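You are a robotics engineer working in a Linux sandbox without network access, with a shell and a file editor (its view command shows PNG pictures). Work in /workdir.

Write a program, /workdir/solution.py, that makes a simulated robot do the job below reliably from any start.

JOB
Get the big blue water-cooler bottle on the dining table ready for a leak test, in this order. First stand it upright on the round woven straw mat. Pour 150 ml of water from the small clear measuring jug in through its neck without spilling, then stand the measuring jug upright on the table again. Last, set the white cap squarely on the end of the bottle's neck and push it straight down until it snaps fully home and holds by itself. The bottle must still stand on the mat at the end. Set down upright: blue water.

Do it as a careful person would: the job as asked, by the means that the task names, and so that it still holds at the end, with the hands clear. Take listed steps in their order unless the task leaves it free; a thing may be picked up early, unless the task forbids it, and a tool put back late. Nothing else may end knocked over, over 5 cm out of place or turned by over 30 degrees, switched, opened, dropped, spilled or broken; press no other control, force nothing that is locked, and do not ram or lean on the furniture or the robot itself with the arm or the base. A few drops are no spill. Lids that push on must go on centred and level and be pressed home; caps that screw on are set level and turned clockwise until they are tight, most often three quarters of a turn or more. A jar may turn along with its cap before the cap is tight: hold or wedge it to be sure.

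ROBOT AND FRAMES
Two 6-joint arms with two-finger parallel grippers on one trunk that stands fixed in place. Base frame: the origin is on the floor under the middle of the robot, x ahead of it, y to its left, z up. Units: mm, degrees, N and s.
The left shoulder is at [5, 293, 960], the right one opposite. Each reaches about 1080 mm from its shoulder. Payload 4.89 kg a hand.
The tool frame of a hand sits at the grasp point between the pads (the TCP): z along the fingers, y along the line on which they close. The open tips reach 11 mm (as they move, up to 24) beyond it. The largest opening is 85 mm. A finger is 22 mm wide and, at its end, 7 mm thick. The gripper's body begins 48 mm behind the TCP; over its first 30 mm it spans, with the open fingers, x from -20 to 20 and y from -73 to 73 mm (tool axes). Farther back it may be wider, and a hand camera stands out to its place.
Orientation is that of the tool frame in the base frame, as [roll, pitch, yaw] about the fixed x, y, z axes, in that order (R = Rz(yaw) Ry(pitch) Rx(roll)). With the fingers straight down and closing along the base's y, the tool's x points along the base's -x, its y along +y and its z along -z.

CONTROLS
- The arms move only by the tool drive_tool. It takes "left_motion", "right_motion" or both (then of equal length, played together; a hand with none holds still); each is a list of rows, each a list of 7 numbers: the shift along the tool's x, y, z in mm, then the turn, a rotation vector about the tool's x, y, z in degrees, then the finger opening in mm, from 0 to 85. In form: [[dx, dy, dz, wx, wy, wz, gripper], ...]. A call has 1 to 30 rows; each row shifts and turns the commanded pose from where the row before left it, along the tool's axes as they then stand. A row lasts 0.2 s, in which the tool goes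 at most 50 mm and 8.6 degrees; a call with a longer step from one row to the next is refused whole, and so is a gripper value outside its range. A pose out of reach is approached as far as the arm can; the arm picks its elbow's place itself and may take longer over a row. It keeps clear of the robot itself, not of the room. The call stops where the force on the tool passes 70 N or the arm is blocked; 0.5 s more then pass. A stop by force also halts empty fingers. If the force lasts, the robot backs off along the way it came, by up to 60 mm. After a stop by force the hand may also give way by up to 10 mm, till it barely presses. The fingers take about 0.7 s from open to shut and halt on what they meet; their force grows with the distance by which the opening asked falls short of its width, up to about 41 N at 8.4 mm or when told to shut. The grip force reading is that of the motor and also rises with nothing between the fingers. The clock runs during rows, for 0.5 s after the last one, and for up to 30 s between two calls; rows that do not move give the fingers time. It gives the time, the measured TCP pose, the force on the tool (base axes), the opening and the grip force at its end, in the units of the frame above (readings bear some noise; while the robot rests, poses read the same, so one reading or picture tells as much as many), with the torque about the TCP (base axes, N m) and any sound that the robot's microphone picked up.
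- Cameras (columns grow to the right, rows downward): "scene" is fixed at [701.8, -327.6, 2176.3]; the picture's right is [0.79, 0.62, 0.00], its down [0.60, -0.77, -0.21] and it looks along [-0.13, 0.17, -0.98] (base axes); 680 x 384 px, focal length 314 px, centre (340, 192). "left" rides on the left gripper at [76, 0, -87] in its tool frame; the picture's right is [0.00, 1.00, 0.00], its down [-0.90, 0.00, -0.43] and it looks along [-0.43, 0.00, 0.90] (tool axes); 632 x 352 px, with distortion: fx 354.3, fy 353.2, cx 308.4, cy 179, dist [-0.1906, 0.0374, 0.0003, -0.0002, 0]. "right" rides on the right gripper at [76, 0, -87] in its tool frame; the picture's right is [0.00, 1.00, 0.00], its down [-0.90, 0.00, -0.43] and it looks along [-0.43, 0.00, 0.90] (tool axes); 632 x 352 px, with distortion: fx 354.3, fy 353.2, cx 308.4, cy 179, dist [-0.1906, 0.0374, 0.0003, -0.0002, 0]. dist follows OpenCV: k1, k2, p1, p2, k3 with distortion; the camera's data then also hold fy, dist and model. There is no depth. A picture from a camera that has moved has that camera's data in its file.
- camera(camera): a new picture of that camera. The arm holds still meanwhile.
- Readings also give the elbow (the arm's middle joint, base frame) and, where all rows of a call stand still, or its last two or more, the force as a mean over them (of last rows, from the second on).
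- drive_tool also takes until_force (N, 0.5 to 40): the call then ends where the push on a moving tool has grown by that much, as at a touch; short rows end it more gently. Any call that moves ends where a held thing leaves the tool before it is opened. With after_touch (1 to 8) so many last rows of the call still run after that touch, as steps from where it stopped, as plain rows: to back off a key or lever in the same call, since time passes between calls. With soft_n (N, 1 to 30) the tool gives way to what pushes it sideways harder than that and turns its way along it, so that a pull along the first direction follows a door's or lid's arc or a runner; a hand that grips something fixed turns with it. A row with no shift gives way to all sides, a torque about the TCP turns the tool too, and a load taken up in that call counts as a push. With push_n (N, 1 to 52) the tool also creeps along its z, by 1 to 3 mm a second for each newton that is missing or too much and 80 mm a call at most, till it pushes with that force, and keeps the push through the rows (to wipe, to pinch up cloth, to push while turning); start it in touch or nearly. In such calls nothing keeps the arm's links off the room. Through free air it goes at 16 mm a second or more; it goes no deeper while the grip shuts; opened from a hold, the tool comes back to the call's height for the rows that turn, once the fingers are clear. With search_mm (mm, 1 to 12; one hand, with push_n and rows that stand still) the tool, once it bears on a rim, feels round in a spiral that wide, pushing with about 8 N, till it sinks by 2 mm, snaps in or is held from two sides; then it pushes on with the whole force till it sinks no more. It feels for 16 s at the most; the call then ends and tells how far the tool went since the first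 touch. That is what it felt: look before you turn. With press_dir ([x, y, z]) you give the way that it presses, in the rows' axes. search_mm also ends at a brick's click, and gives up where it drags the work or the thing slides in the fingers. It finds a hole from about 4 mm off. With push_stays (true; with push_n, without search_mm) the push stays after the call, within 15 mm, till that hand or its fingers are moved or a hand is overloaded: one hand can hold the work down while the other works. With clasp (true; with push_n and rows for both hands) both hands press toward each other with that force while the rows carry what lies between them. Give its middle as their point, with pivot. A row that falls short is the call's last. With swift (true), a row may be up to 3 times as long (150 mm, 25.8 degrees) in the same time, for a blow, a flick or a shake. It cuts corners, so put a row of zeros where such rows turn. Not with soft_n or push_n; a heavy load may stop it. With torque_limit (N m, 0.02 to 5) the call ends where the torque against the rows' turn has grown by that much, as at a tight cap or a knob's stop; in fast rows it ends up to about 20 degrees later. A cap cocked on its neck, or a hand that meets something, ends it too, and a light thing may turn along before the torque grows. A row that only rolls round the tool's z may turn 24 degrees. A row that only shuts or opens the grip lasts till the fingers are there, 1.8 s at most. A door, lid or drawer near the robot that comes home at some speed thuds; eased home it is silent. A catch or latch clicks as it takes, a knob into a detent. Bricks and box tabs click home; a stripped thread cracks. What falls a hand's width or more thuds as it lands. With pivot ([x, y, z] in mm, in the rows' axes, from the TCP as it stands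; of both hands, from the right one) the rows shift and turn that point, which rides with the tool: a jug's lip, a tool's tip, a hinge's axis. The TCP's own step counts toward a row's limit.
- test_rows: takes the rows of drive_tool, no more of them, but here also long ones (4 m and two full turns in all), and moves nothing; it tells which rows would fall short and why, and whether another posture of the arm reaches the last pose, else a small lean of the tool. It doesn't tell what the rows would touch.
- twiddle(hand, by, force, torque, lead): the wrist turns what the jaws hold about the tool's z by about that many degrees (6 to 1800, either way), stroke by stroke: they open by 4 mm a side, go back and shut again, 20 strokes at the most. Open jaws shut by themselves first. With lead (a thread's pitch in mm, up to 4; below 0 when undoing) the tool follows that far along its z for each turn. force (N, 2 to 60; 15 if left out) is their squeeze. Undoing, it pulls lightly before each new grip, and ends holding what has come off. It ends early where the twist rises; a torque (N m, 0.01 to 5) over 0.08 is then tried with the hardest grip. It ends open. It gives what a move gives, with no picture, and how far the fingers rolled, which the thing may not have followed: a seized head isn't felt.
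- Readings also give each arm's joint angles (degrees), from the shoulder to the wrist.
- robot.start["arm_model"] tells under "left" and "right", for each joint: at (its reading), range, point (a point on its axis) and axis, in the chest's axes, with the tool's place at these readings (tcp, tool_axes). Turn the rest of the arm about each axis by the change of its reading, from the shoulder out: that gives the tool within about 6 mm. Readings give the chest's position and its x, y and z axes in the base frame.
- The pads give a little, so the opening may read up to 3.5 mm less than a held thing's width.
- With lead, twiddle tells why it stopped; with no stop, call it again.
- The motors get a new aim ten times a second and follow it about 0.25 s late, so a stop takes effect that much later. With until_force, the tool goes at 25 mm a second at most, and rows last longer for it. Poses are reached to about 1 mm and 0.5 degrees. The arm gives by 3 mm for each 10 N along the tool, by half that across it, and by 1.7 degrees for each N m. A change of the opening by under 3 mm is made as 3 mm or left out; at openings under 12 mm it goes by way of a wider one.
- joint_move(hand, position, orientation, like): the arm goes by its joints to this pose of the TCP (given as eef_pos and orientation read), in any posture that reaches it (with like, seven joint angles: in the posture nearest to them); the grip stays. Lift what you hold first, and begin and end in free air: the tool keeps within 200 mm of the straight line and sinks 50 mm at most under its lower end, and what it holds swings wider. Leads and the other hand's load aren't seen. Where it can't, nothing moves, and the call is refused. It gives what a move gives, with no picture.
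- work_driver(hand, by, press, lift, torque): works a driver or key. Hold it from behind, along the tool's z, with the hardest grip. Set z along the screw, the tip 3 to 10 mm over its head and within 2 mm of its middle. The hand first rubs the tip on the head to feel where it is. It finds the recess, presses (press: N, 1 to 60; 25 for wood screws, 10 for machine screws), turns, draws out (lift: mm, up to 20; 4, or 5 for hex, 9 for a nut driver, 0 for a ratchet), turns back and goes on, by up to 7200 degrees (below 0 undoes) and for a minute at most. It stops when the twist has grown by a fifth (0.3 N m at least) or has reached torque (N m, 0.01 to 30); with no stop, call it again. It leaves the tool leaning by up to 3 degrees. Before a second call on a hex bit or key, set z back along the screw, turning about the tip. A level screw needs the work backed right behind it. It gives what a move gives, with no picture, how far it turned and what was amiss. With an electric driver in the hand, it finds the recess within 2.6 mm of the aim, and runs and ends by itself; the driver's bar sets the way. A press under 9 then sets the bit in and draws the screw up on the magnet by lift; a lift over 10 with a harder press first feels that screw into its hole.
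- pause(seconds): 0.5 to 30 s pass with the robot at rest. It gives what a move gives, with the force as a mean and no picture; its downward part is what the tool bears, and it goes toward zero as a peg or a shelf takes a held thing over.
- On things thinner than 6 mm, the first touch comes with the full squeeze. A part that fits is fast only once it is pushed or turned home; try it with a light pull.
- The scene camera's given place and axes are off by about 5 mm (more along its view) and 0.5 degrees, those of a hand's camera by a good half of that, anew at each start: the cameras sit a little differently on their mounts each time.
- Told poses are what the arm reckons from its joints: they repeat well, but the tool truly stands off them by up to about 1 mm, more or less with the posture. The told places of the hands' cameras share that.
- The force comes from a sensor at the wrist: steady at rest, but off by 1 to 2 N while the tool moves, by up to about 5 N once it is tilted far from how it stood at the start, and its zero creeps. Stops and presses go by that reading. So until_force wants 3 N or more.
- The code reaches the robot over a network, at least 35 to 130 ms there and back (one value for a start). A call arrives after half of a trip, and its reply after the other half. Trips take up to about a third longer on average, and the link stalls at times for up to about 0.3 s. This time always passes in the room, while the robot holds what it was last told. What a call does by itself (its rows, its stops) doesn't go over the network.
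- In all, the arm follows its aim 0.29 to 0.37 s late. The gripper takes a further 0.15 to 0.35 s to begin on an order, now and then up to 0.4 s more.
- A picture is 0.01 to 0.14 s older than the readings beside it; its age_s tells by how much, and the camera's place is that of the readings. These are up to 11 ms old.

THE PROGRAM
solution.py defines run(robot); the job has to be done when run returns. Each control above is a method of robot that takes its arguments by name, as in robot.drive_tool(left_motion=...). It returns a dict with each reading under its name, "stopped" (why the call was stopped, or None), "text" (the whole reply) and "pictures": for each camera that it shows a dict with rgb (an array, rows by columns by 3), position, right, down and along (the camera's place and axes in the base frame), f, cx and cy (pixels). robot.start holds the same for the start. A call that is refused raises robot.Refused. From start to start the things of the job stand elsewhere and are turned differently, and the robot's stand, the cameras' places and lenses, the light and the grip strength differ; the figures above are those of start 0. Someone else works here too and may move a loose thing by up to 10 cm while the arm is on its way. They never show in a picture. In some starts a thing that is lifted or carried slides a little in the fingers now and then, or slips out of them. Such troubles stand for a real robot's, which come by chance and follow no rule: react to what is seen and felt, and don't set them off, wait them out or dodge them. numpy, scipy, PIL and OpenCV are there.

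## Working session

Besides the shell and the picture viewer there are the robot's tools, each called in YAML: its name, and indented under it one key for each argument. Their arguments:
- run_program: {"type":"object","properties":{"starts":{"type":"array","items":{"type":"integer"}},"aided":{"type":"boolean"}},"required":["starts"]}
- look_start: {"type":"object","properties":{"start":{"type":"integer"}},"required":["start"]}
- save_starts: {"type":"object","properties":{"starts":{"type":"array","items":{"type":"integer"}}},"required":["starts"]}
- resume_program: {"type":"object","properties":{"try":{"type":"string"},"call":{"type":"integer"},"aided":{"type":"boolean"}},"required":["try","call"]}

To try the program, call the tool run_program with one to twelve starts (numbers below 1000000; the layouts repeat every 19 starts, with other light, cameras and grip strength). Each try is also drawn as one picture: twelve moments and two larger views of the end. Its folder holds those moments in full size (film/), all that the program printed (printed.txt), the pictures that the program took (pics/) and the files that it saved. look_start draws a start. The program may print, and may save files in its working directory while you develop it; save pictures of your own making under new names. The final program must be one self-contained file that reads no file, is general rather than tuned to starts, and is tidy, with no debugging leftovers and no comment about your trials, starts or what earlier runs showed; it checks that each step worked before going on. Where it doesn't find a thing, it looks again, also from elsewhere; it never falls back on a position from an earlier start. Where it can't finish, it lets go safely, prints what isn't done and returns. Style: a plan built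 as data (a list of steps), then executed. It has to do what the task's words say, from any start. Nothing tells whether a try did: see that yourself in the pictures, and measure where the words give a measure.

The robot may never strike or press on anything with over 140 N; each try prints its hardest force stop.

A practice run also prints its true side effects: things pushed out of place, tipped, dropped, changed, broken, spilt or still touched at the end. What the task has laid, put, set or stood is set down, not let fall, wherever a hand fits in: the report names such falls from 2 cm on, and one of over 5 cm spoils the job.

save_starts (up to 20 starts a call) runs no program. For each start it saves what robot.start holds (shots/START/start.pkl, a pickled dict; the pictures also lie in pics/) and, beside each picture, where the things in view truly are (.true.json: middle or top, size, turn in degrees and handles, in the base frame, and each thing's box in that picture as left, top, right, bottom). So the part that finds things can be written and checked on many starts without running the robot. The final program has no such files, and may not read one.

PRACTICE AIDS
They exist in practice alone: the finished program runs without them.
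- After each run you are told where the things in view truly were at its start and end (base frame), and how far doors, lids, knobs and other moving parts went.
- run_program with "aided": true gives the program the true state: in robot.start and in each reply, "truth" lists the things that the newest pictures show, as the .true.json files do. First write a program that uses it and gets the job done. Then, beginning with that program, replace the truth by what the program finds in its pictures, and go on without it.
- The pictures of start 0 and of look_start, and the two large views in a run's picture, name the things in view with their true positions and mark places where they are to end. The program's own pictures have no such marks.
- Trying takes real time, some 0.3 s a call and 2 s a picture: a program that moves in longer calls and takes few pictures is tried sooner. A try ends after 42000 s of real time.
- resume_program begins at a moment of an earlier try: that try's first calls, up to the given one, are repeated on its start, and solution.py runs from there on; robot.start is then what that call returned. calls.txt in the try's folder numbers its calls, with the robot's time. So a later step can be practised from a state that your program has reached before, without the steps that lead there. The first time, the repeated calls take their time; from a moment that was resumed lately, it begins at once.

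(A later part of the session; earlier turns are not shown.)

```bash
cd /workdir; ls runs/002_start0 runs/002_start0/pics; cat runs/002_start0/calls.txt | cut -c1-200; head -c 3500 runs/002_start0/printed.txt; cat > dev/mont.py <<'EOF'
import sys
from PIL import Image
out=sys.argv[1]; cols=int(sys.argv[2]); fs=sys.argv[3:]
ims=[Image.open(f).convert('RGB') for f in fs]
w=max(i.width for i in ims); h=max(i.height for i in ims)
W=Image.new('RGB',(w*cols,h*((len(ims)+cols-1)//cols)))
for k,i in enumerate(ims): W.paste(i,(w*(k%cols),h*(k//cols)))
W.save(out)
EOF
python3 dev/mont.py /tmp/a.png 3 $(ls runs/002_start0/pics/*.png | grep -v /000_)
```

```text
runs/002_start0:
calls.txt
cap_45.pkl
cap_top.pkl
film
film.png
jug_back35.pkl
jug_back60.pkl
jug_side20.pkl
jug_side35.pkl
jug_top.pkl
neck_20.pkl
neck_60.pkl
neck_top.pkl
pics
printed.txt
solution.py

runs/002_start0/pics:
000_left.json
000_left.png
000_right.json
000_right.png
000_scene.json
000_scene.png
002_right.json
002_right.png
003_right.json
003_right.png
007_right.json
007_right.png
009_right.json
009_right.png
012_left.json
012_left.png
014_left.json
014_left.png
016_left.json
016_left.png
021_left.json
021_left.png
023_left.json
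023_left.png
027_left.json
027_left.png
030_left.json
030_left.png
1 2.1 s drive_tool
2 2.2 s camera
3 2.2 s camera
4 3.1 s drive_tool
5 7.3 s drive_tool
6 7.4 s camera
7 9.3 s drive_tool
8 9.3 s camera
9 13.4 s drive_tool
10 13.5 s camera
11 15.5 s drive_tool
12 15.6 s camera
13 16.4 s drive_tool
14 16.5 s camera
15 17.4 s drive_tool
16 21.4 s drive_tool
17 23.4 s drive_tool
18 23.5 s camera
19 24.6 s drive_tool
20 24.7 s camera
21 26.6 s drive_tool
22 29.8 s drive_tool
23 29.9 s camera
24 32.2 s drive_tool
25 32.2 s camera
[{'name': 'five-gallon water jug', 'centre': [666.0, -368.0, 994.0], 'size': [270.0, 257.0, 478.0], 'yaw': -11.0, 'tilt': 0, 'foot_top_z': [755.0, 1233.0]}, {'name': 'woven place mat', 'centre': [595.0, 107.0, 757.0], 'size': [280.0, 280.0, 4.0], 'yaw': -166.0, 'tilt': 0, 'foot_top_z': [755.0, 759.0]}, {'name': 'measuring jug', 'centre': [739.0, 501.0, 818.0], 'size': [133.0, 86.0, 125.0], 'yaw': 59.0, 'tilt': 0, 'foot_top_z': [755.0, 880.0], 'handles': [[769.0, 552.0, 827.0]]}, {'name': 'dining table', 'top': [650.0, 50.0, 755.0], 'size': [1240.0, 380.0], 'yaw': 90.0}]
right at [536.8, -282.1, 1408.8] err [-133.9   85.9   23.9] 6.8 q [0.5, 29.5, 0.0, 2.4, 23.1, 90.1, 0.4] F [-0.3, -0.1, -0.6] w 85.1 t 2.1
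dict_keys(['stopped', 'text', 't', 'left_eef_pos', 'left_orientation', 'left_ft_force', 'left_moment', 'left_width', 'left_grip_force', 'left_joint angles', 'left_elbow', 'right_eef_pos', 'right_orientation', 'right_ft_force', 'right_moment', 'right_width', 'right_grip_force', 'right_joint angles', 'right_elbow', 'right hand out of reach, approached as far as the arm can', "right joints allow a turn about the tool's z of", 'chest position', 'chest axes', 'truth', 'pictures']) dict_keys([])
t: 2.1
left_eef_pos: [360.7, 145.0, 1443.6]
left_orientation: [179.9, -0.1, 180.0]
left_ft_force: [-0.7, -1.0, 1.0]
left_moment: [0.14, -0.08, 0.0]
left_width: 85.1
left_grip_force: 0.1
left_joint angles: [23.3, 4.8, 0.0, 34.8, 39.5, 90.0, 23.3]
left_elbow: [89.8, 398.9, 1384.1]
right_eef_pos: [536.8, -282.1, 1408.8]
right_orientation: [-179.9, -8.7, -179.9]
right_ft_force: [-0.3, -0.1, -0.6]
right_moment: [0.03, -0.05, 0.0]
right_width: 85.1
right_grip_force: 0.1
right_joint angles: [0.5, 29.5, 0.0, 2.4, 23.1, 90.1, 0.4]
right_elbow: [269.0, -410.9, 1330.0]
right hand out of reach, approached as far as the arm can: row 6 (row 6: joint 3 at its end (1 is at the shoulder); short by 8.0 mm and 0.0 degrees)
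right joints allow a turn about the tool's z of: [170.0, -170.0]
chest position: [-0.1, 0.0, 960.1]
chest axes: [[1.0, 0.0, 0.0002], [0.0, 1.0, -0.0001], [-0.0002, 0.0001, 1.0]]
dict_keys(['stopped', 'text', 'taken', 'truth', 'pictures']) dict_keys(['right'])
taken
right at [539.4, -285.5, 1406.5] err [-142.1  109.3   24.7] 60.31 q [-0.2, 29.1, 0.0, 3.5, 23.6, 89.6, 1.5] F [-0.4, 0.1, -0.5] w 85.1 t 3.1
right at [616.2, -456.1, 1345.9] err [ 0.8 -0.5 -0.4] 0.36 q [-40.1, 2.2, 0.0, 69.5, 56.8, 35.6, 72.3] F [-1.8, -1.2, -0.2] w 85.1 t 7.3
right at [591.0, -498.2, 1225.5] err [0.2 0.  0.7] 0.52 q [-50.5, 16.5, 0.0, 83.4, -4.9, 20.9, -14.3] F [-2.7, -1.8, -1.7] w 85.1 t 9.3
left at [739.8, 500.9, 1049.3] err [-0.4 -0.1 -0.3] 0.1 q [-16.5, 35.7, 0.0, 53.8, 74.7, 94.3, -16.0] F [-0.6, 0.0, 0.3] w 85.1 t 13.4
left at [770.1, 554.3, 992.7] err [-26.2 -42.   44. ] 30.93 q [-24.6, 68.7, 0.0, 2.0, 33.6, 80.7, 3.7] F [-2.0, -1.4, 1.0] w 85.1 t 15.5
left at [769.6, 554.1, 991.8] err [-49.7 -80.6 102.4] 48.19 q [-24.7, 69.3, 0.0, 1.2, 32.9, 80.4, 4.0] F [-1.1, -1.5, 0.5] w 85.1 t 16.4
left at [770.3, 557.4, 989.9] err [-16.9 -23.9   5.1] 23.36 q [-25.3, 68.1, 0.0, 3.9, 34.3, 79.2, 6.1] F [-1.7, -1.7, 1.0] w 85.1 t 17.4
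left at [658.4, 549.4, 984.8] err [-0.3  0.2  0. ] 0.46 q [-41.5, 11.7, 0.0, 118.3, 147.2, 46.9, 114.7] F [0.1, -2.1, -0.4] w 85.1 t 21.4
left at [619.2, 573.0, 878.4] err [-0.1  0.1  0.4] 0.43 q [-55.2, 42.6, 0.0, 130.4, 193.7, 10.4, 110.8] F [-2.0, -5.2, 0.0] w 85.1 t 23.4
left at [614.7, 575.5, 861.4] err [ 4.6 -3.  11.6] 6.91 q [-56.4, 59.8, 0
```

View /tmp/a.png

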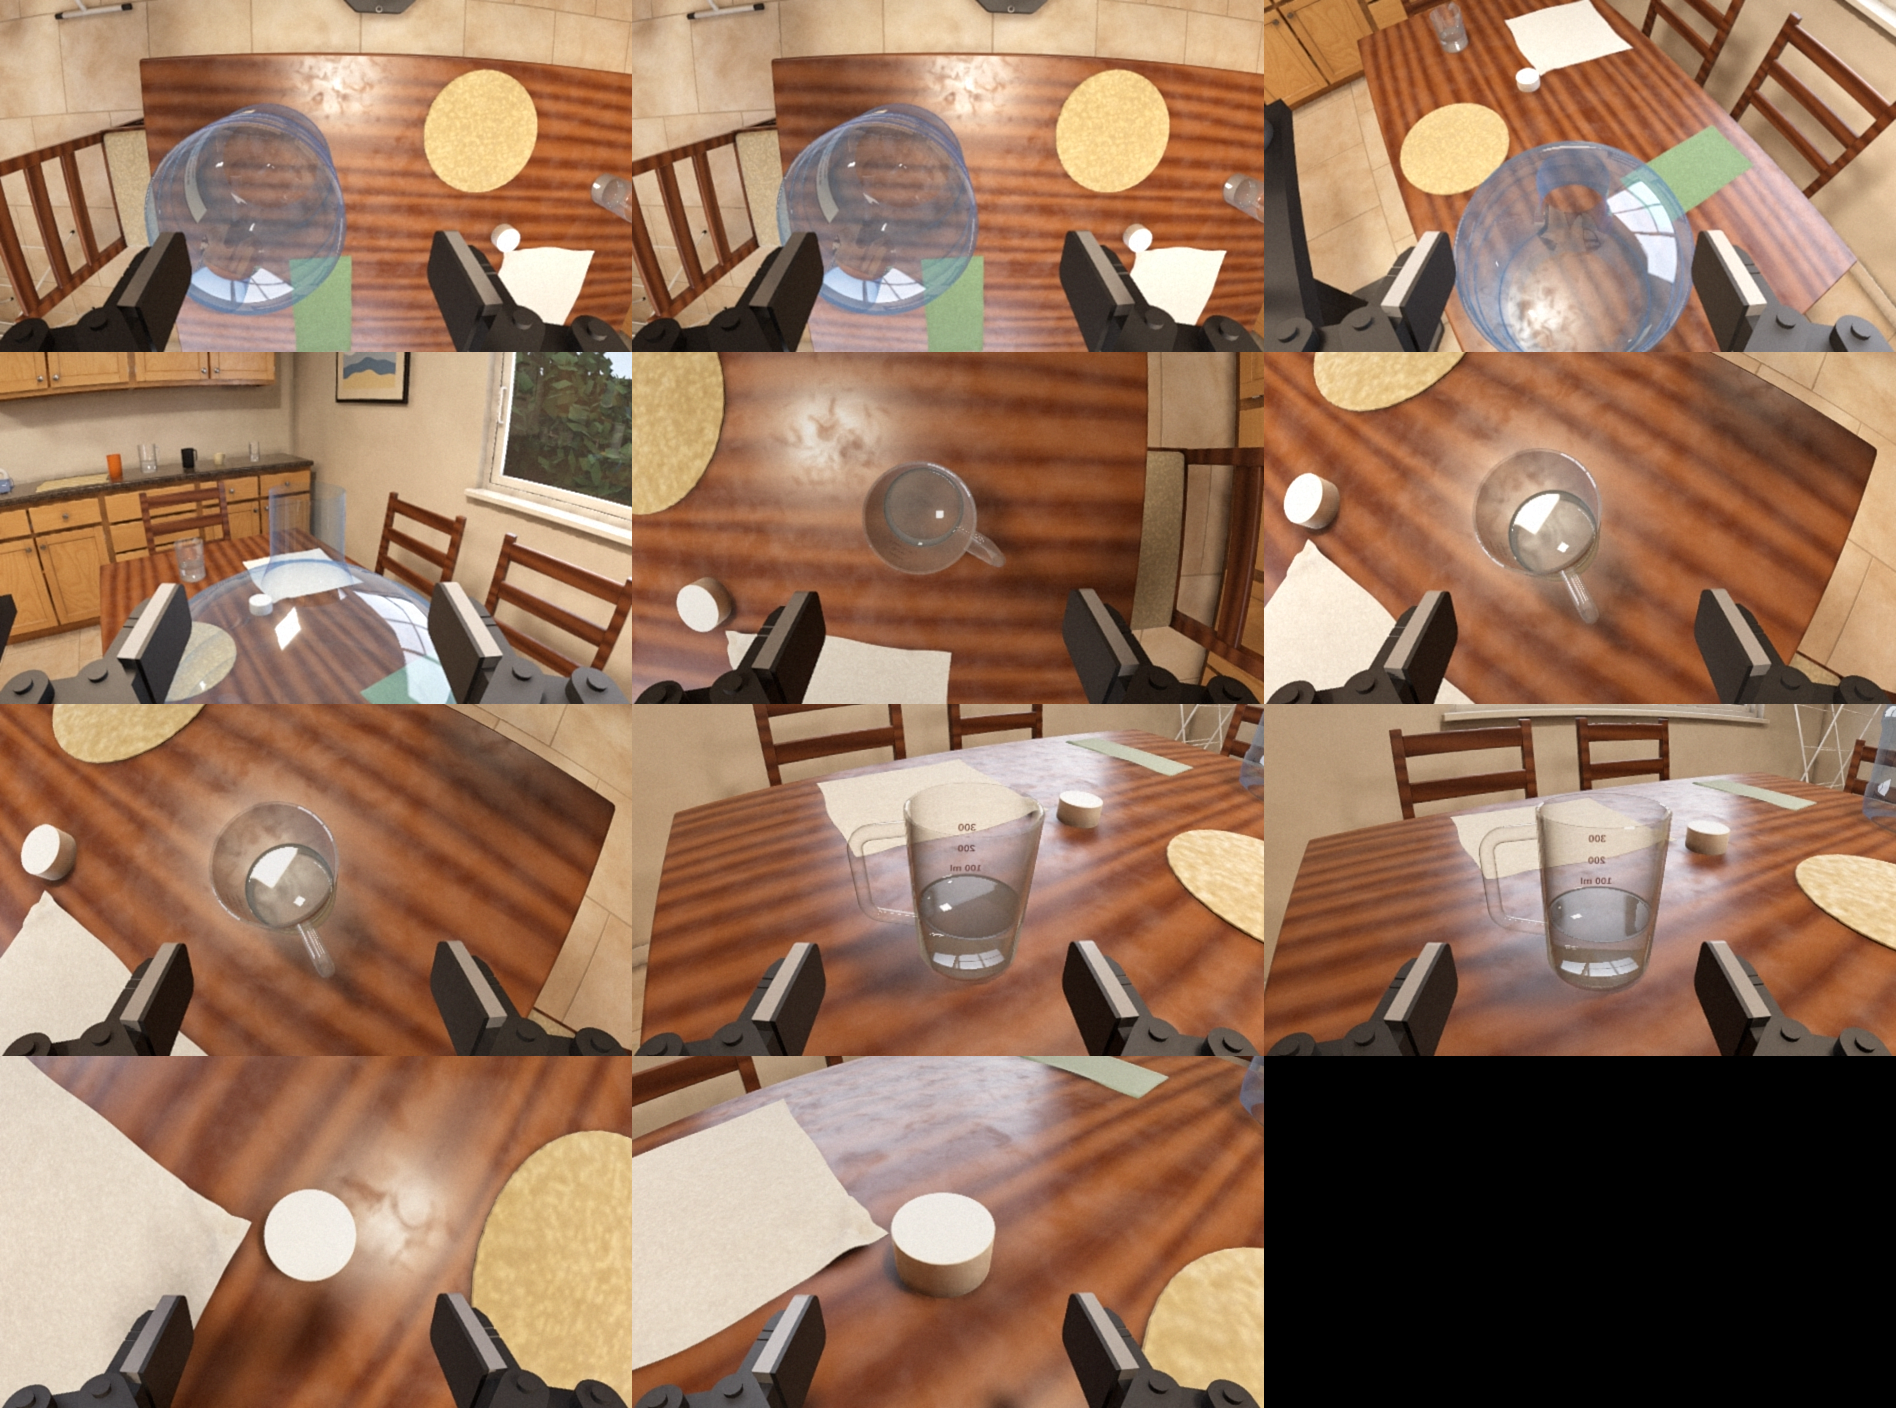

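```bash
cd /workdir; python3 -c "
from PIL import Image
d='runs/002_start0/pics/'
a=Image.open(d+'023_left.png').crop((190,70,430,310)).resize((960,960),Image.BICUBIC)
b=Image.open(d+'012_left.png').crop((210,80,390,260)).resize((960,960),Image.BICUBIC)
W=Image.new('RGB',(1920,960)); W.paste(a,(0,0)); W.paste(b,(960,0)); W.save('/tmp/a.png')
a=Image.open(d+'009_right.png').crop((220,100,400,280)).resize((900,900),Image.BICUBIC)
b=Image.open(d+'007_right.png').crop((220,110,400,290)).resize((900,900),Image.BICUBIC)
W=Image.new('RGB',(1800,900)); W.paste(a,(0,0)); W.paste(b,(900,0)); W.save('/tmp/b.png')
"
```

```text
(no output)
```

View /tmp/a.png

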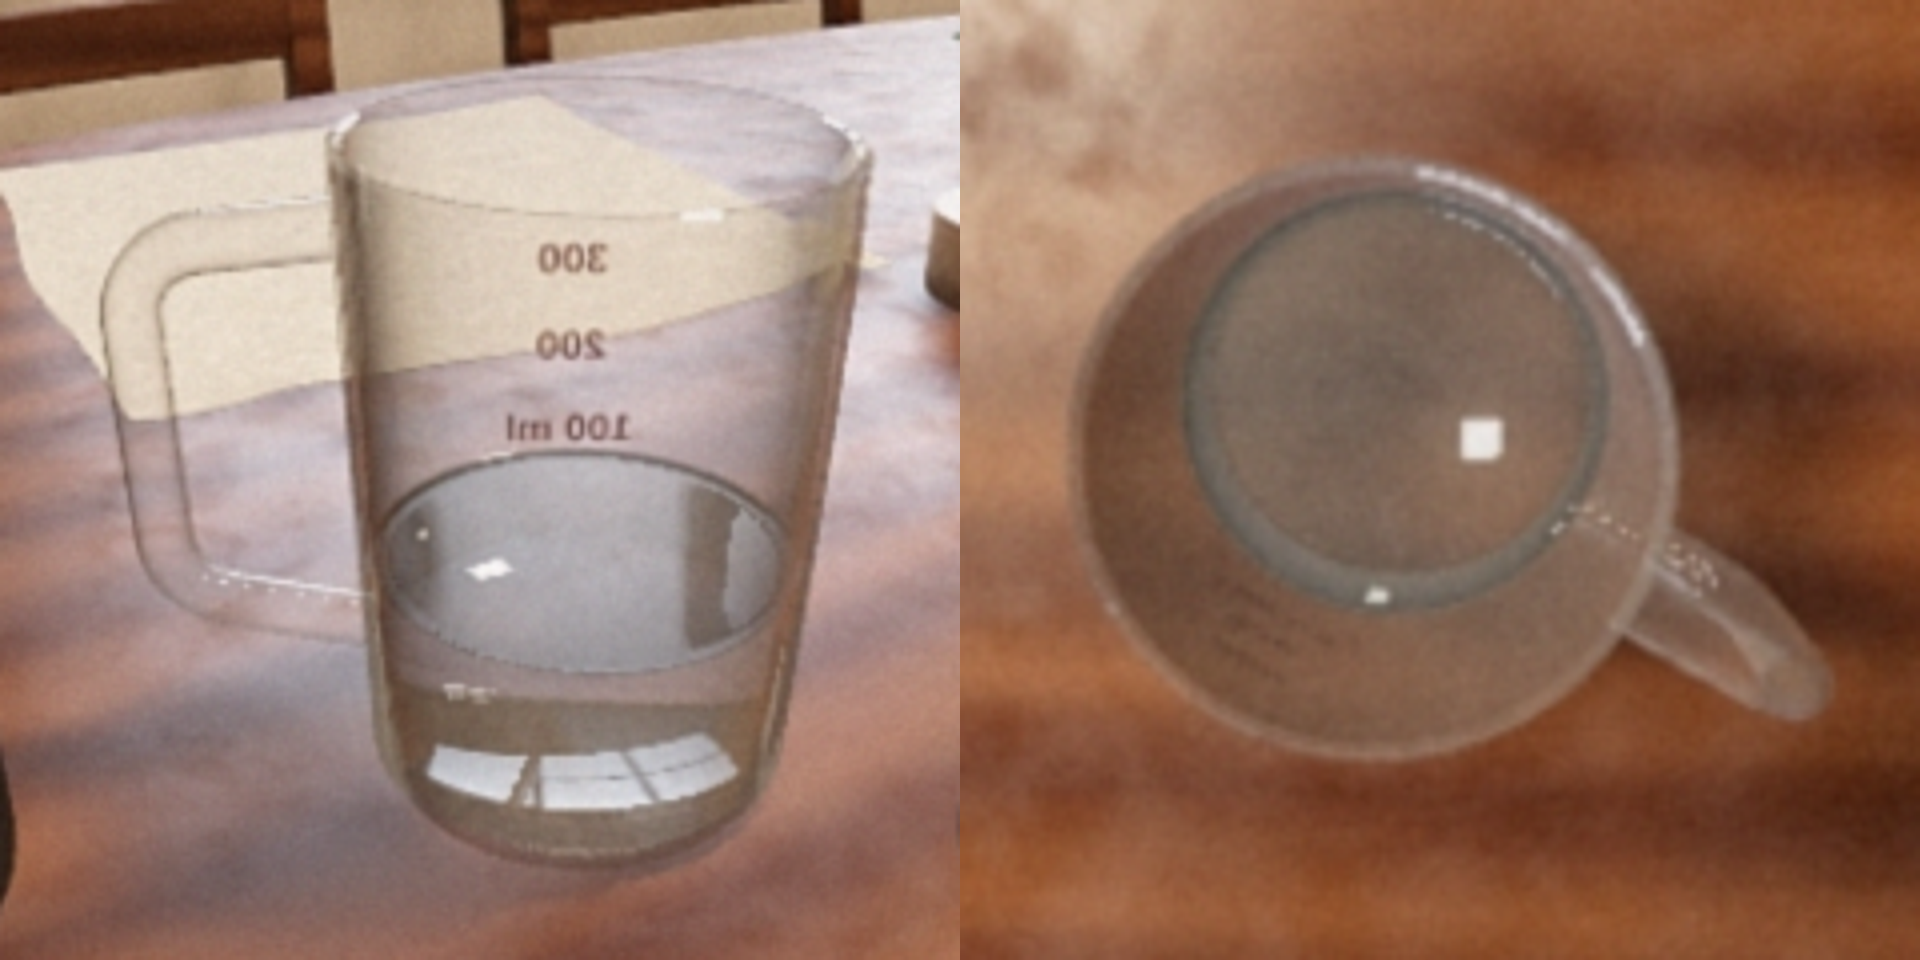

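View /tmp/b.png

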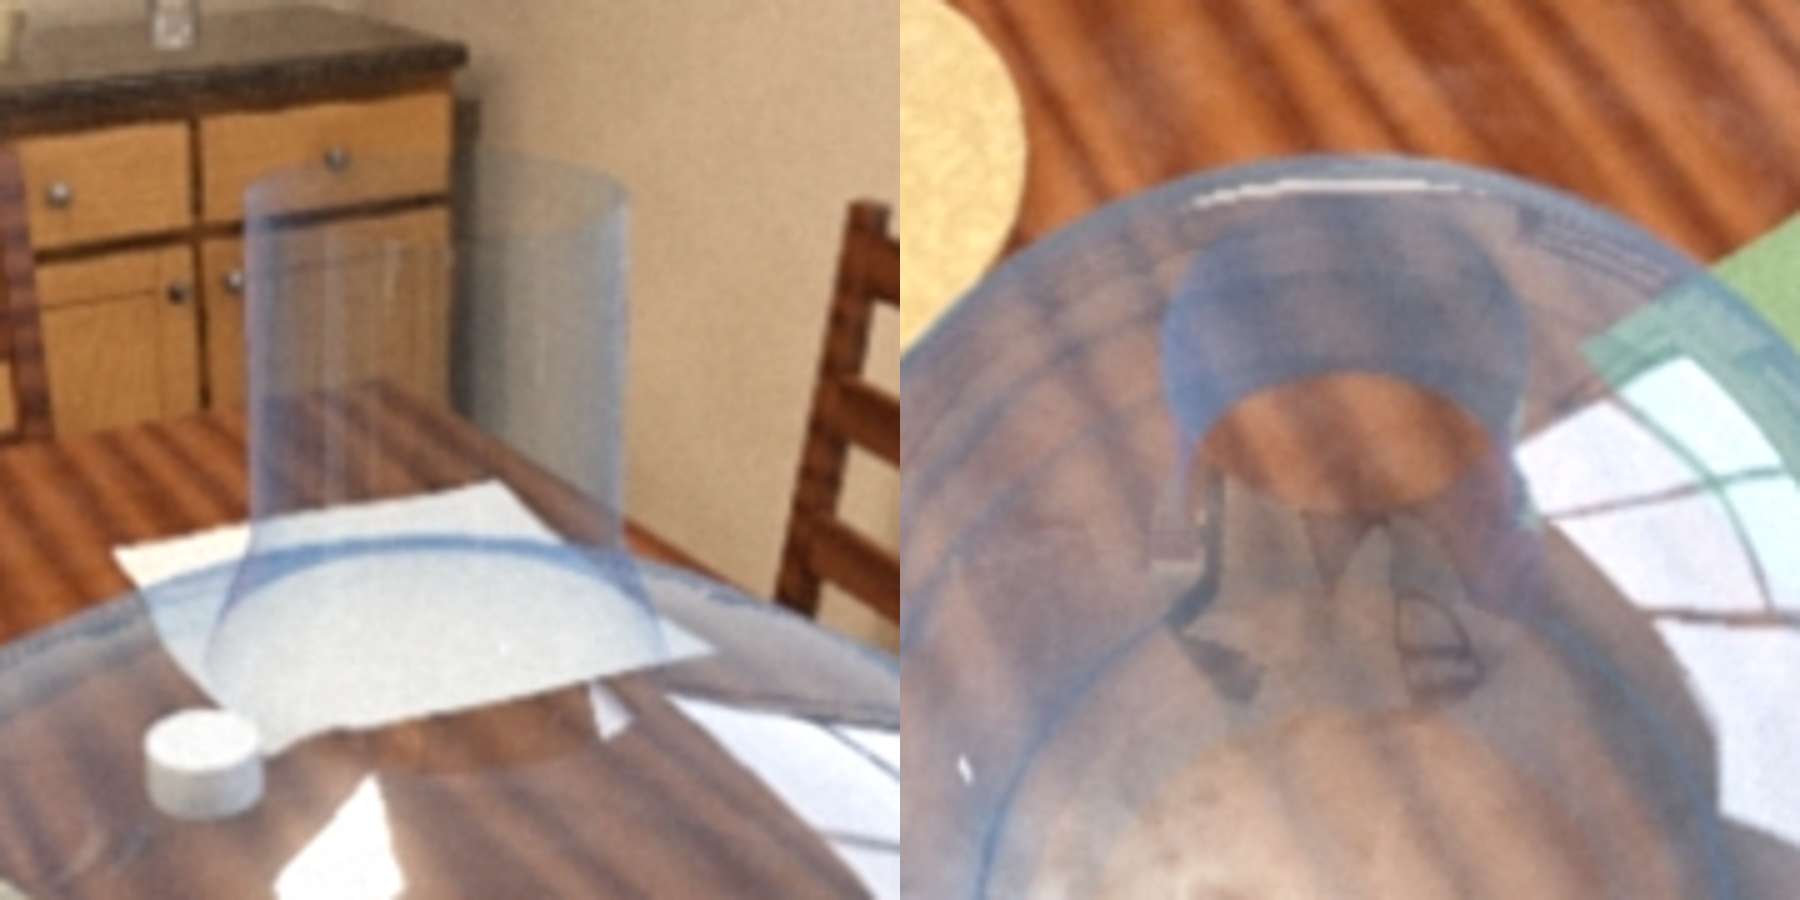

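```bash
cd /workdir; cat > dev/cam.py <<'EOF'
import numpy as np, cv2, pickle, json
class Cam:
    def __init__(s,p):
        s.p=p; s.rgb=p.get('rgb'); s.c=np.array(p['position'],float)
        R=np.array([p['right'],p['down'],p['along']],float); u,_,v=np.linalg.svd(R); s.R=u@v
        s.f=np.array([p['f'],p.get('fy',p['f'])]); s.o=np.array([p['cx'],p['cy']])
        s.d=np.array(p.get('dist',[0,0,0,0,0]),float)
    def proj(s,P):
        q=(np.asarray(P,float)-s.c)@s.R.T; x=q[...,0]/q[...,2]; y=q[...,1]/q[...,2]
        k1,k2,p1,p2,k3=s.d; r=x*x+y*y; a=1+k1*r+k2*r*r+k3*r**3
        return np.stack([x*a+2*p1*x*y+p2*(r+2*x*x), y*a+p1*(r+2*y*y)+2*p2*x*y],-1)*s.f+s.o
    def ray(s,uv):
        uv=np.asarray(uv,float); K=np.array([[s.f[0],0,s.o[0]],[0,s.f[1],s.o[1]],[0,0,1]])
        n=cv2.undistortPointsIter(uv.reshape(-1,1,2),K,s.d,None,None,(3,30,1e-9)).reshape(uv.shape)
        d=np.concatenate([n,np.ones(n.shape[:-1]+(1,))],-1)@s.R
        return d/np.linalg.norm(d,axis=-1,keepdims=True)
    def plane(s,uv,P,n):
        d=s.ray(uv); t=(np.asarray(P)-s.c)@n/(d@n); return s.c+d*t[...,None]
def load(f):
    r=pickle.load(open(f,'rb')); return Cam(list(r['pictures'].values())[0])
def loadpng(f):
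    p=json.load(open(f[:-4]+'.json')); p['rgb']=cv2.imread(f)[...,::-1].copy(); return Cam(p)
EOF
cat > /tmp/m.py <<'EOF'
import sys; sys.path.insert(0,'dev')
from cam import *
c=load('runs/002_start0/jug_side20.pkl')
h=np.array([np.cos(np.radians(59)),np.sin(np.radians(59)),0]); n=np.array([-h[1],h[0],0])
# axis guess: bbox centre shifted
A=np.array([739,501,755.])-h*23.5
print(A)
for name,uv in dict(rimL=(328,150),rimR=(873,160),botL=(375,740),botR=(783,745),hOutTop=(100,310),hInTop=(157,300),hOutBot=(140,560),hInBot=(195,545),hTopU=(300,200),hTopL=(300,258),hBotU=(330,595),hBotL=(330,640),wL=(380,560),wR=(790,565)).items():
    p=c.plane(np.array([uv[0]/4+190-.5,uv[1]/4+70-.5]),A,n); print(name,round((p-A)@h,1),round(p[2]-755,1))
c=load('runs/002_start0/jug_top.pkl')
pts=np.array([(1068,450),(1680,460),(1370,152),(1370,762),(1160,240),(1590,680),(1590,240),(1160,680)],float); pts[:,0]-=960
P=c.plane(pts/5.333+[210-.5,80-.5],[0,0,880],np.array([0,0,1.])); print(P)
M=np.c_[2*P[:,:2],np.ones(len(P))]; s=np.linalg.lstsq(M,(P[:,:2]**2).sum(1),rcond=None)[0]; print(s[:2],np.sqrt(s[2]+s[:2]@s[:2]))
c=load('runs/002_start0/neck_20.pkl')
A=np.array([666,-368,755.]); n=np.array([.5,.866,0]); h=np.array([.866,-.5,0])
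for name,uv in dict(tl=(245,195),tr=(632,195),ml=(252,520),mr=(625,520),bl=(205,670),br=(668,670)).items():
    p=c.plane(np.array([uv[0]/5+220-.5,uv[1]/5+100-.5]),A,n); print(name,round((p-A)@h,1),round(p[2]-755,1))
c=load('runs/002_start0/cap_top.pkl')
print(c.plane(np.array([[264,179.],[356,179],[310,133],[310,225]]),[0,0,787],np.array([0,0,1.])))
EOF
python3 /tmp/m.py
```

```text
[726.89660524 480.85656843 755.        ]
rimL 47.6 122.9
rimR -44.0 121.6
botL 43.8 -0.8
botR -41.0 -3.2
hOutTop 89.1 94.6
hInTop 78.7 96.3
hOutBot 87.5 42.9
hInBot 76.5 46.3
hTopU 52.7 114.2
hTopL 53.2 103.8
hBotU 51.2 35.0
hBotL 51.8 24.4
wL 41.3 43.0
wR -37.5 41.3
[[726.78477783 439.76174801 880.        ]
 [728.45814819 529.68096015 880.        ]
 [683.74975719 484.75524679 880.        ]
 [774.43892866 483.76461967 880.        ]
 [696.12431776 454.23731534 880.        ]
 [761.67424804 516.78273224 880.        ]
 [696.40829309 516.29009161 880.        ]
 [761.71320377 452.35475411 880.        ]]
[729.33527556 484.75524801] 45.34038623616439
tl -26.6 478.9
tr 27.9 479.0
ml -27.2 428.7
mr 28.9 428.8
bl -35.6 402.8
br 36.8 402.9
[[876.70642636 216.86593642 787.        ]
 [823.1590915  185.96913089 787.        ]
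 [865.44029261 174.58199767 787.        ]
 [834.44606894 228.29538408 787.        ]]
```

```bash
cd /workdir; cat > dev/p1_geom.py <<'EOF'
import itertools
import math

import cv2
import numpy as np
from scipy import ndimage, optimize
from scipy.spatial.transform import Rotation

UP = np.array([0.0, 0.0, 1.0])
HANDS = ("left", "right")


# ---------------------------------------------------------------- geometry

def unit(v):
    v = np.asarray(v, float)
    return v / np.linalg.norm(v, axis=-1, keepdims=True)


def heading(deg):
    a = np.radians(deg)
    return np.stack([np.cos(a), np.sin(a), np.zeros_like(a)], -1)


def bearing(v):
    return math.degrees(math.atan2(v[1], v[0]))


def wrap(deg):
    return (deg + 180.0) % 360.0 - 180.0


def at(xy, z):
    return np.array([xy[0], xy[1], z], float)


def gap(a, b):
    """Horizontal distance between two points."""
    return math.hypot(a[0] - b[0], a[1] - b[1])


def turn(axis, deg):
    return Rotation.from_rotvec(unit(axis) * math.radians(deg)).as_matrix()


def pose(p, R=np.eye(3)):
    T = np.eye(4)
    T[:3, :3], T[:3, 3] = R, p
    return T


def moved(T, shift):
    return pose(T[:3, 3] + shift, T[:3, :3])


def apply(T, points):
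    return np.asarray(points, float) @ T[:3, :3].T + T[:3, 3]


def aim(yaw, down, flip=False):
    """Tool axes: fingers toward a heading, dipped, closing level; camera on top unless flipped."""
    h, d = heading(yaw), math.radians(down)
    z = h * math.cos(d) - UP * math.sin(d)
    x = (h * math.sin(d) + UP * math.cos(d)) * (-1 if flip else 1)
    return np.column_stack([x, np.cross(z, x), z])


def between(A, B, n=12):
    """Poses on the straight way from A to B, both included."""
    w = Rotation.from_matrix(A[:3, :3].T @ B[:3, :3]).as_rotvec()
    s = np.linspace(0, 1, n + 1)[:, None]
    T = np.tile(np.eye(4), (n + 1, 1, 1))
    T[:, :3, :3] = A[:3, :3] @ Rotation.from_rotvec(s * w).as_matrix()
    T[:, :3, 3] = A[:3, 3] + s * (B[:3, 3] - A[:3, 3])
    return T


# ---------------------------------------------------------------- kinematics

CAMERA_AT = np.array([76.0, 0.0, -87.0])
CAMERA_DIP = 25.5


class Kinematics:
    """Closed-form model of one arm (elbow up, wrist not flipped), on arrays of poses."""

    def __init__(self, start, hand):
        model = start["arm_model"][hand]
        point, axis = np.array(model["point"]), np.array(model["axis"])
        self.mirror = np.array([1.0, -1.0 if hand == "left" else 1.0, 1.0])
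        self.base = point[0] + start["chest position"]
        self.upper = np.linalg.norm(np.cross(point[3] - point[1], axis[1]))
        self.fore = np.linalg.norm(np.cross(point[4] - point[3], axis[1]))
        self.side = abs((point[5] - point[0]) @ axis[1])
        self.wrist = abs((point[6] - point[5]) @ axis[5])
        self.hand = abs((np.array(model["tcp"]) - point[5]) @ axis[6])
        self.range = np.delete(np.array(model["range"]), 2, 0)

    def joints(self, T):
        """Joint angles for tool poses; NaN where they are out of reach."""
        T = np.asarray(T).reshape(-1, 4, 4)
        x, z = T[:, :3, 0] * self.mirror, T[:, :3, 2] * self.mirror
        w = (T[:, :3, 3] - self.base) * self.mirror - self.hand * z
        with np.errstate(invalid="ignore"):
            q1 = np.arctan2(w[:, 1], w[:, 0]) - np.arcsin(self.side / np.hypot(w[:, 0], w[:, 1]))
            u, n = heading(np.degrees(q1)), heading(np.degrees(q1) + 90)
            a = unit(np.cross(z, n))
            c = w - self.wrist * a
            r, h = (c * u).sum(1), c[:, 2]
            q3 = np.arccos((r * r + h * h - self.upper ** 2 - self.fore ** 2) / (2 * self.upper * self.fore))
            q2 = np.arctan2(r, h) - np.arctan2(self.fore * np.sin(q3), self.upper + self.fore * np.cos(q3))
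            q4 = q2 + q3 - np.arctan2(-a[:, 2], (a * u).sum(1))
            q5 = np.arccos((z * n).sum(1))
            q6 = np.arctan2(-(np.cross(z, a) * x).sum(1), -(a * x).sum(1))
        q = np.degrees(np.stack([q1, q2, q3, q4, q5, q6], 1))
        middle = self.range[3].mean()
        q[:, 3] = middle + wrap(q[:, 3] - middle)
        return q

    def forward(self, q):
        """Tool poses for joint angles, and the corner points of the links."""
        q = np.asarray(q, float).reshape(-1, 6)
        u, n = heading(q[:, 0]), heading(q[:, 0] + 90)
        _, q2, q3, q4, q5, q6 = np.radians(q).T[:, :, None]
        phi = q2 + q3 - q4
        elbow = self.upper * (np.sin(q2) * u + np.cos(q2) * UP)
        wrist = elbow + self.fore * (np.sin(q2 + q3) * u + np.cos(q2 + q3) * UP)
        a = np.cos(phi) * u - np.sin(phi) * UP
        z = np.cos(q5) * n - np.sin(q5) * (np.sin(phi) * u + np.cos(phi) * UP)
        x = -np.cos(q6) * a - np.sin(q6) * np.cross(z, a)
        w = wrist + self.side * n + self.wrist * a
        corners = np.stack([self.side * n, elbow + self.side * n, elbow, wrist, wrist + self.side * n, w], 1)
        x, z = x * self.mirror, z * self.mirror
        T = np.tile(np.eye(4), (len(q), 1, 1))
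        T[:, :3, :3] = np.stack([x, np.cross(z, x), z], 2)
        T[:, :3, 3] = w * self.mirror + self.base + self.hand * z
        return T, corners * self.mirror + self.base

    def ease(self, q):
        """Degrees by which a joint path keeps off its limits, a stretched elbow and a straight wrist."""
        if np.isnan(q).any() or (len(q) > 1 and np.abs(np.diff(q, axis=0)).max() > 60):
            return -1.0
        room = np.minimum(q - self.range[:, 0], self.range[:, 1] - q)
        room[:, 2] = np.minimum(room[:, 2], q[:, 2] - 12)
        room[:, 4] = np.minimum(room[:, 4] - 5, q[:, 4] - 12)
        return room.min()
EOF
cat > /tmp/k.py <<'EOF'
import sys; sys.path.insert(0,'dev')
from p1_geom import *
import pickle,json
def lay(i):
    th={}
    for c in ['scene','left','right']:
        for t in json.load(open(f'shots/{i}/pics/000_{c}.true.json'))['things']: th[t['name']]=t
    return th
s=pickle.load(open('shots/0/start.pkl','rb'))
K={h:Kinematics(s,h) for h in HANDS}
for h in HANDS:
    T=pose(s[h+'_eef_pos'],Rotation.from_euler('xyz',s[h+'_orientation'],degrees=True).as_matrix())
    q=K[h].joints(T); print(q.round(1),s[h+'_joint angles'],np.abs(K[h].forward(q)[0]-T).max(), vars(K[h]))
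for i in range(19):
    th=lay(i); B=th['five-gallon water jug']['centre']; M=th['woven place mat']['centre']; J=th['measuring jug']
    out=[]
    for flip in (False,True):
      for down in (20,30,45):
        best=(-9,)
        for y1 in range(-90,120,10):
            for y2 in range(y1-30,y1+61,15):
                P=between(pose(at(B,1215),aim(y1,down,flip)),pose(at(M,1235),aim(y2,down,flip)))
                best=max(best,(round(K['right'].ease(K['right'].joints(P))),y1,y2))
        out.append(best)
    print(i,'bottle',out)
    out=[]
    for h in HANDS:
      for flip,down in ((False,35),(False,45),(False,60),(True,60)):
        e1=max((round(K[h].ease(K[h].joints(between(pose([850,200,779],aim(y,down,flip)),pose([850,200,900],aim(y,down,flip)))))),y) for y in range(-180,180,10))
        e2=max((round(K[h].ease(K[h].joints(between(pose(at(M,1230),aim(y,down,flip)),pose(at(M,1290),aim(y,down,flip)))))),y) for y in range(-180,180,10))
        out.append((h[0],down,e1,e2))
    print('   cap',out)
EOF
python3 /tmp/k.py
```

```text
[[23.3  4.8 34.7 39.4 90.1 23.3]] [23.3, 4.8, 0.0, 34.8, 39.5, 90.0, 23.3] 1.3704315460216776e-16 {'mirror': array([ 1., -1.,  1.]), 'base': array([ 60. , 420. , 960.1]), 'upper': np.float64(425.0000943389484), 'fore': np.float64(391.9946590632518), 'side': np.float64(134.01465), 'wrist': np.float64(100.03113), 'hand': np.float64(242.06517000000005), 'range': array([[-170.,  170.],
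       [ -95.,  112.],
       [   2.,  164.],
       [ -66.,  273.],
       [-170.,  170.],
       [-175.,  175.]])}
[[21.2  2.  37.9 39.8 90.  21.2]] [21.2, 1.9, 0.0, 37.9, 39.9, 90.0, 21.2] 1.1368683772161603e-13 {'mirror': array([1., 1., 1.]), 'base': array([  60. , -420. ,  960.1]), 'upper': np.float64(425.0237474867686), 'fore': np.float64(391.9679843349889), 'side': np.float64(134.02283000000003), 'wrist': np.float64(100.00351), 'hand': np.float64(242.06327999999993), 'range': array([[-170.,  170.],
       [ -95.,  112.],
       [   2.,  164.],
       [ -66.,  273.],
       [-170.,  170.],
       [-175.,  175.]])}
0 bottle [(21, 30, 75), (29, 30, 75), (39, 40, 85), (48, -20, 25), (52, -20, 40), (61, -20, 40)]
   cap [('l', 35, (35, -50), (33, -60)), ('l', 45, (39, 40), (41, -60)), ('l', 60, (52, -60), (52, -70)), ('l', 60, (61, -10), (67, -20)), ('r', 35, (28, 70), (33, 80)), ('r', 45, (26, 70), (42, 80)), ('r', 60, (14, 50), (36, 80)), ('r', 60, (16, 40), (44, 50))]
1 bottle [(19, 30, 75), (26, 30, 75), (38, 30, 90), (44, -30, 30), (48, -30, 30), (56, -20, 40)]
   cap [('l', 35, (35, -50), (33, 20)), ('l', 45, (39, 40), (41, -60)), ('l', 60, (52, -60), (51, -70)), ('l', 60, (61, -10), (69, -10)), ('r', 35, (28, 70), (35, 80)), ('r', 45, (26, 70), (39, 80)), ('r', 60, (14, 50), (41, 80)), ('r', 60, (16, 40), (49, 50))]
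2 bottle [(19, 100, 130), (25, 100, 130), (39, 50, 80), (39, -10, 50), (44, -10, 50), (53, -10, 50)]
   cap [('l', 35, (35, -50), (33, -60)), ('l', 45, (39, 40), (39, 20)), ('l', 60, (52, -60), (50, -80)), ('l', 60, (61, -10), (71, -30)), ('r', 35, (28, 70), (32, 80)), ('r', 45, (26, 70), (41, 80)), ('r', 60, (14, 50), (46, 90)), ('r', 60, (16, 40), (57, 40))]
3 bottle [(19, 50, 80), (27, 50, 80), (33, 110, 80), (53, 0, 45), (56, 0, 45), (43, 50, 50)]
   cap [('l', 35, (35, -50), (31, -50)), ('l', 45, (39, 40), (40, -50)), ('l', 60, (52, -60), (51, -60)), ('l', 60, (61, -10), (69, -10)), ('r', 35, (28, 70), (30, 80)), ('r', 45, (26, 70), (23, 80)), ('r', 60, (14, 50), (-1, 170)), ('r', 60, (16, 40), (-1, 170))]
4 bottle [(21, -20, -5), (27, -20, -5), (39, 60, 90), (42, 0, 60), (46, 0, 60), (56, 0, 60)]
   cap [('l', 35, (35, -50), (35, -120)), ('l', 45, (39, 40), (41, -50)), ('l', 60, (52, -60), (52, -60)), ('l', 60, (61, -10), (69, 0)), ('r', 35, (28, 70), (31, 90)), ('r', 45, (26, 70), (40, 90)), ('r', 60, (14, 50), (26, 70)), ('r', 60, (16, 40), (31, 50))]
5 bottle [(20, 50, 80), (28, 50, 80), (38, 50, 95), (50, 0, 60), (55, 0, 60), (64, 0, 45)]
   cap [('l', 35, (35, -50), (37, -120)), ('l', 45, (39, 40), (39, 30)), ('l', 60, (52, -60), (51, -60)), ('l', 60, (61, -10), (68, 0)), ('r', 35, (28, 70), (31, 90)), ('r', 45, (26, 70), (40, 90)), ('r', 60, (14, 50), (30, 80)), ('r', 60, (16, 40), (37, 50))]
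6 bottle [(19, 30, 75), (27, 30, 75), (39, 40, 70), (38, -20, 40), (43, -20, 40), (51, -20, 40)]
   cap [('l', 35, (35, -50), (32, -60)), ('l', 45, (39, 40), (38, -70)), ('l', 60, (52, -60), (27, -50)), ('l', 60, (61, -10), (31, -20)), ('r', 35, (28, 70), (34, 70)), ('r', 45, (26, 70), (31, 70)), ('r', 60, (14, 50), (13, 50)), ('r', 60, (16, 40), (17, 30))]
7 bottle [(21, 90, 135), (28, 30, 75), (37, 40, 85), (50, -10, 20), (55, -20, 25), (64, -10, 20)]
   cap [('l', 35, (35, -50), (33, -70)), ('l', 45, (39, 40), (41, -70)), ('l', 60, (52, -60), (51, -80)), ('l', 60, (61, -10), (66, -30)), ('r', 35, (28, 70), (33, 70)), ('r', 45, (26, 70), (39, 80)), ('r', 60, (14, 50), (50, 80)), ('r', 60, (16, 40), (61, 40))]
8 bottle [(21, 40, 85), (29, 40, 85), (41, 40, 85), (52, -20, 40), (55, -10, 50), (64, 10, 55)]
   cap [('l', 35, (35, -50), (36, -120)), ('l', 45, (39, 40), (39, -60)), ('l', 60, (52, -60), (50, -70)), ('l', 60, (61, -10), (69, -10)), ('r', 35, (28, 70), (32, 80)), ('r', 45, (26, 70), (39, 90)), ('r', 60, (14, 50), (30, 80)), ('r', 60, (16, 40), (37, 60))]
9 bottle [(19, 40, 85), (27, 40, 85), (38, 50, 80), (46, -10, 50), (50, -10, 50), (60, -10, 50)]
   cap [('l', 35, (35, -50), (33, -120)), ('l', 45, (39, 40), (41, -60)), ('l', 60, (52, -60), (51, -70)), ('l', 60, (61, -10), (71, -20)), ('r', 35, (28, 70), (35, 80)), ('r', 45, (26, 70), (40, 80)), ('r', 60, (14, 50), (39, 80)), ('r', 60, (16, 40), (46, 50))]
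10 bottle [(20, 100, 130), (27, 40, 70), (38, 50, 80), (48, -10, 20), (52, -10, 35), (62, -10, 35)]
   cap [('l', 35, (35, -50), (31, -70)), ('l', 45, (39, 40), (40, -70)), ('l', 60, (52, -60), (51, -80)), ('l', 60, (61, -10), (69, -20)), ('r', 35, (28, 70), (31, 80)), ('r', 45, (26, 70), (40, 80)), ('r', 60, (14, 50), (48, 90)), ('r', 60, (16, 40), (59, 50))]
11 bottle [(23, 30, 75), (30, 30, 75), (38, 40, 85), (42, -30, 30), (46, -20, 40), (55, -20, 40)]
   cap [('l', 35, (35, -50), (35, -60)), ('l', 45, (39, 40), (38, -60)), ('l', 60, (52, -60), (52, -70)), ('l', 60, (61, -10), (62, -30)), ('r', 35, (28, 70), (33, -10)), ('r', 45, (26, 70), (40, 80)), ('r', 60, (14, 50), (36, 70)), ('r', 60, (16, 40), (44, 40))]
12 bottle [(20, -50, -5), (27, 30, 75), (40, 40, 85), (53, -20, 25), (57, -20, 25), (65, -10, 35)]
   cap [('l', 35, (35, -50), (33, 20)), ('l', 45, (39, 40), (41, -60)), ('l', 60, (52, -60), (51, -70)), ('l', 60, (61, -10), (70, -10)), ('r', 35, (28, 70), (35, 80)), ('r', 45, (26, 70), (39, 80)), ('r', 60, (14, 50), (41, 80)), ('r', 60, (16, 40), (48, 50))]
13 bottle [(20, 50, 80), (28, 50, 80), (37, 50, 95), (53, -10, 50), (56, -10, 50), (65, 0, 45)]
   cap [('l', 35, (35, -50), (35, -120)), ('l', 45, (39, 40), (41, -120)), ('l', 60, (52, -60), (51, -70)), ('l', 60, (61, -10), (68, -10)), ('r', 35, (28, 70), (33, 80)), ('r', 45, (26, 70), (39, 90)), ('r', 60, (14, 50), (39, 80)), ('r', 60, (16, 40), (46, 50))]
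14 bottle [(21, 40, 85), (29, 40, 85), (39, 40, 85), (42, -20, 40), (47, -20, 40), (54, -20, 40)]
   cap [('l', 35, (35, -50), (35, -120)), ('l', 45, (39, 40), (41, -120)), ('l', 60, (52, -60), (51, -70)), ('l', 60, (61, -10), (69, -10)), ('r', 35, (28, 70), (34, 80)), ('r', 45, (26, 70), (39, 90)), ('r', 60, (14, 50), (38, 80)), ('r', 60, (16, 40), (44, 60))]
15 bottle [(20, -50, -5), (27, 30, 75), (37, 30, 90), (43, -30, 15), (47, -30, 30), (56, -30, 30)]
   cap [('l', 35, (35, -50), (34, -60)), ('l', 45, (39, 40), (40, -60)), ('l', 60, (52, -60), (52, -70)), ('l', 60, (61, -10), (68, -20)), ('r', 35, (28, 70), (33, 80)), ('r', 45, (26, 70), (41, 80)), ('r', 60, (14, 50), (41, 80)), ('r', 60, (16, 40), (48, 50))]
16 bottle [(20, -30, 0), (28, -30, 0), (36, 60, 90), (51, -10, 50), (54, 0, 60), (47, 40, 55)]
   cap [('l', 35, (35, -50), (36, -110)), ('l', 45, (39, 40), (41, -110)), ('l', 60, (52, -60), (50, -60)), ('l', 60, (61, -10), (67, 10)), ('r', 35, (28, 70), (34, 90)), ('r', 45, (26, 70), (31, 80)), ('r', 60, (14, 50), (7, 60)), ('r', 60, (16, 40), (8, 50))]
17 bottle [(21, -30, 0), (28, -30, 0), (38, 50, 95), (45, -10, 50), (49, -10, 50), (58, -10, 50)]
   cap [('l', 35, (35, -50), (38, -120)), ('l', 45, (39, 40), (43, -120)), ('l', 60, (52, -60), (52, -60)), ('l', 60, (61, -10), (66, 0)), ('r', 35, (28, 70), (33, 0)), ('r', 45, (26, 70), (41, 90)), ('r', 60, (14, 50), (31, 80)), ('r', 60, (16, 40), (37, 50))]
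18 bottle [(22, 60, 90), (29, 60, 90), (31, 100, 85), (53, 10, 55), (54, 10, 55), (40, 50, 50)]
   cap [('l', 35, (35, -50), (37, -110)), ('l', 45, (39, 40), (41, -40)), ('l', 60, (52, -60), (52, -50)), ('l', 60, (61, -10), (68, 10)), ('r', 35, (28, 70), (29, 90)), ('r', 45, (26, 70), (21, 80)), ('r', 60, (14, 50), (-1, 170)), ('r', 60, (16, 40), (-1, 170))]
```

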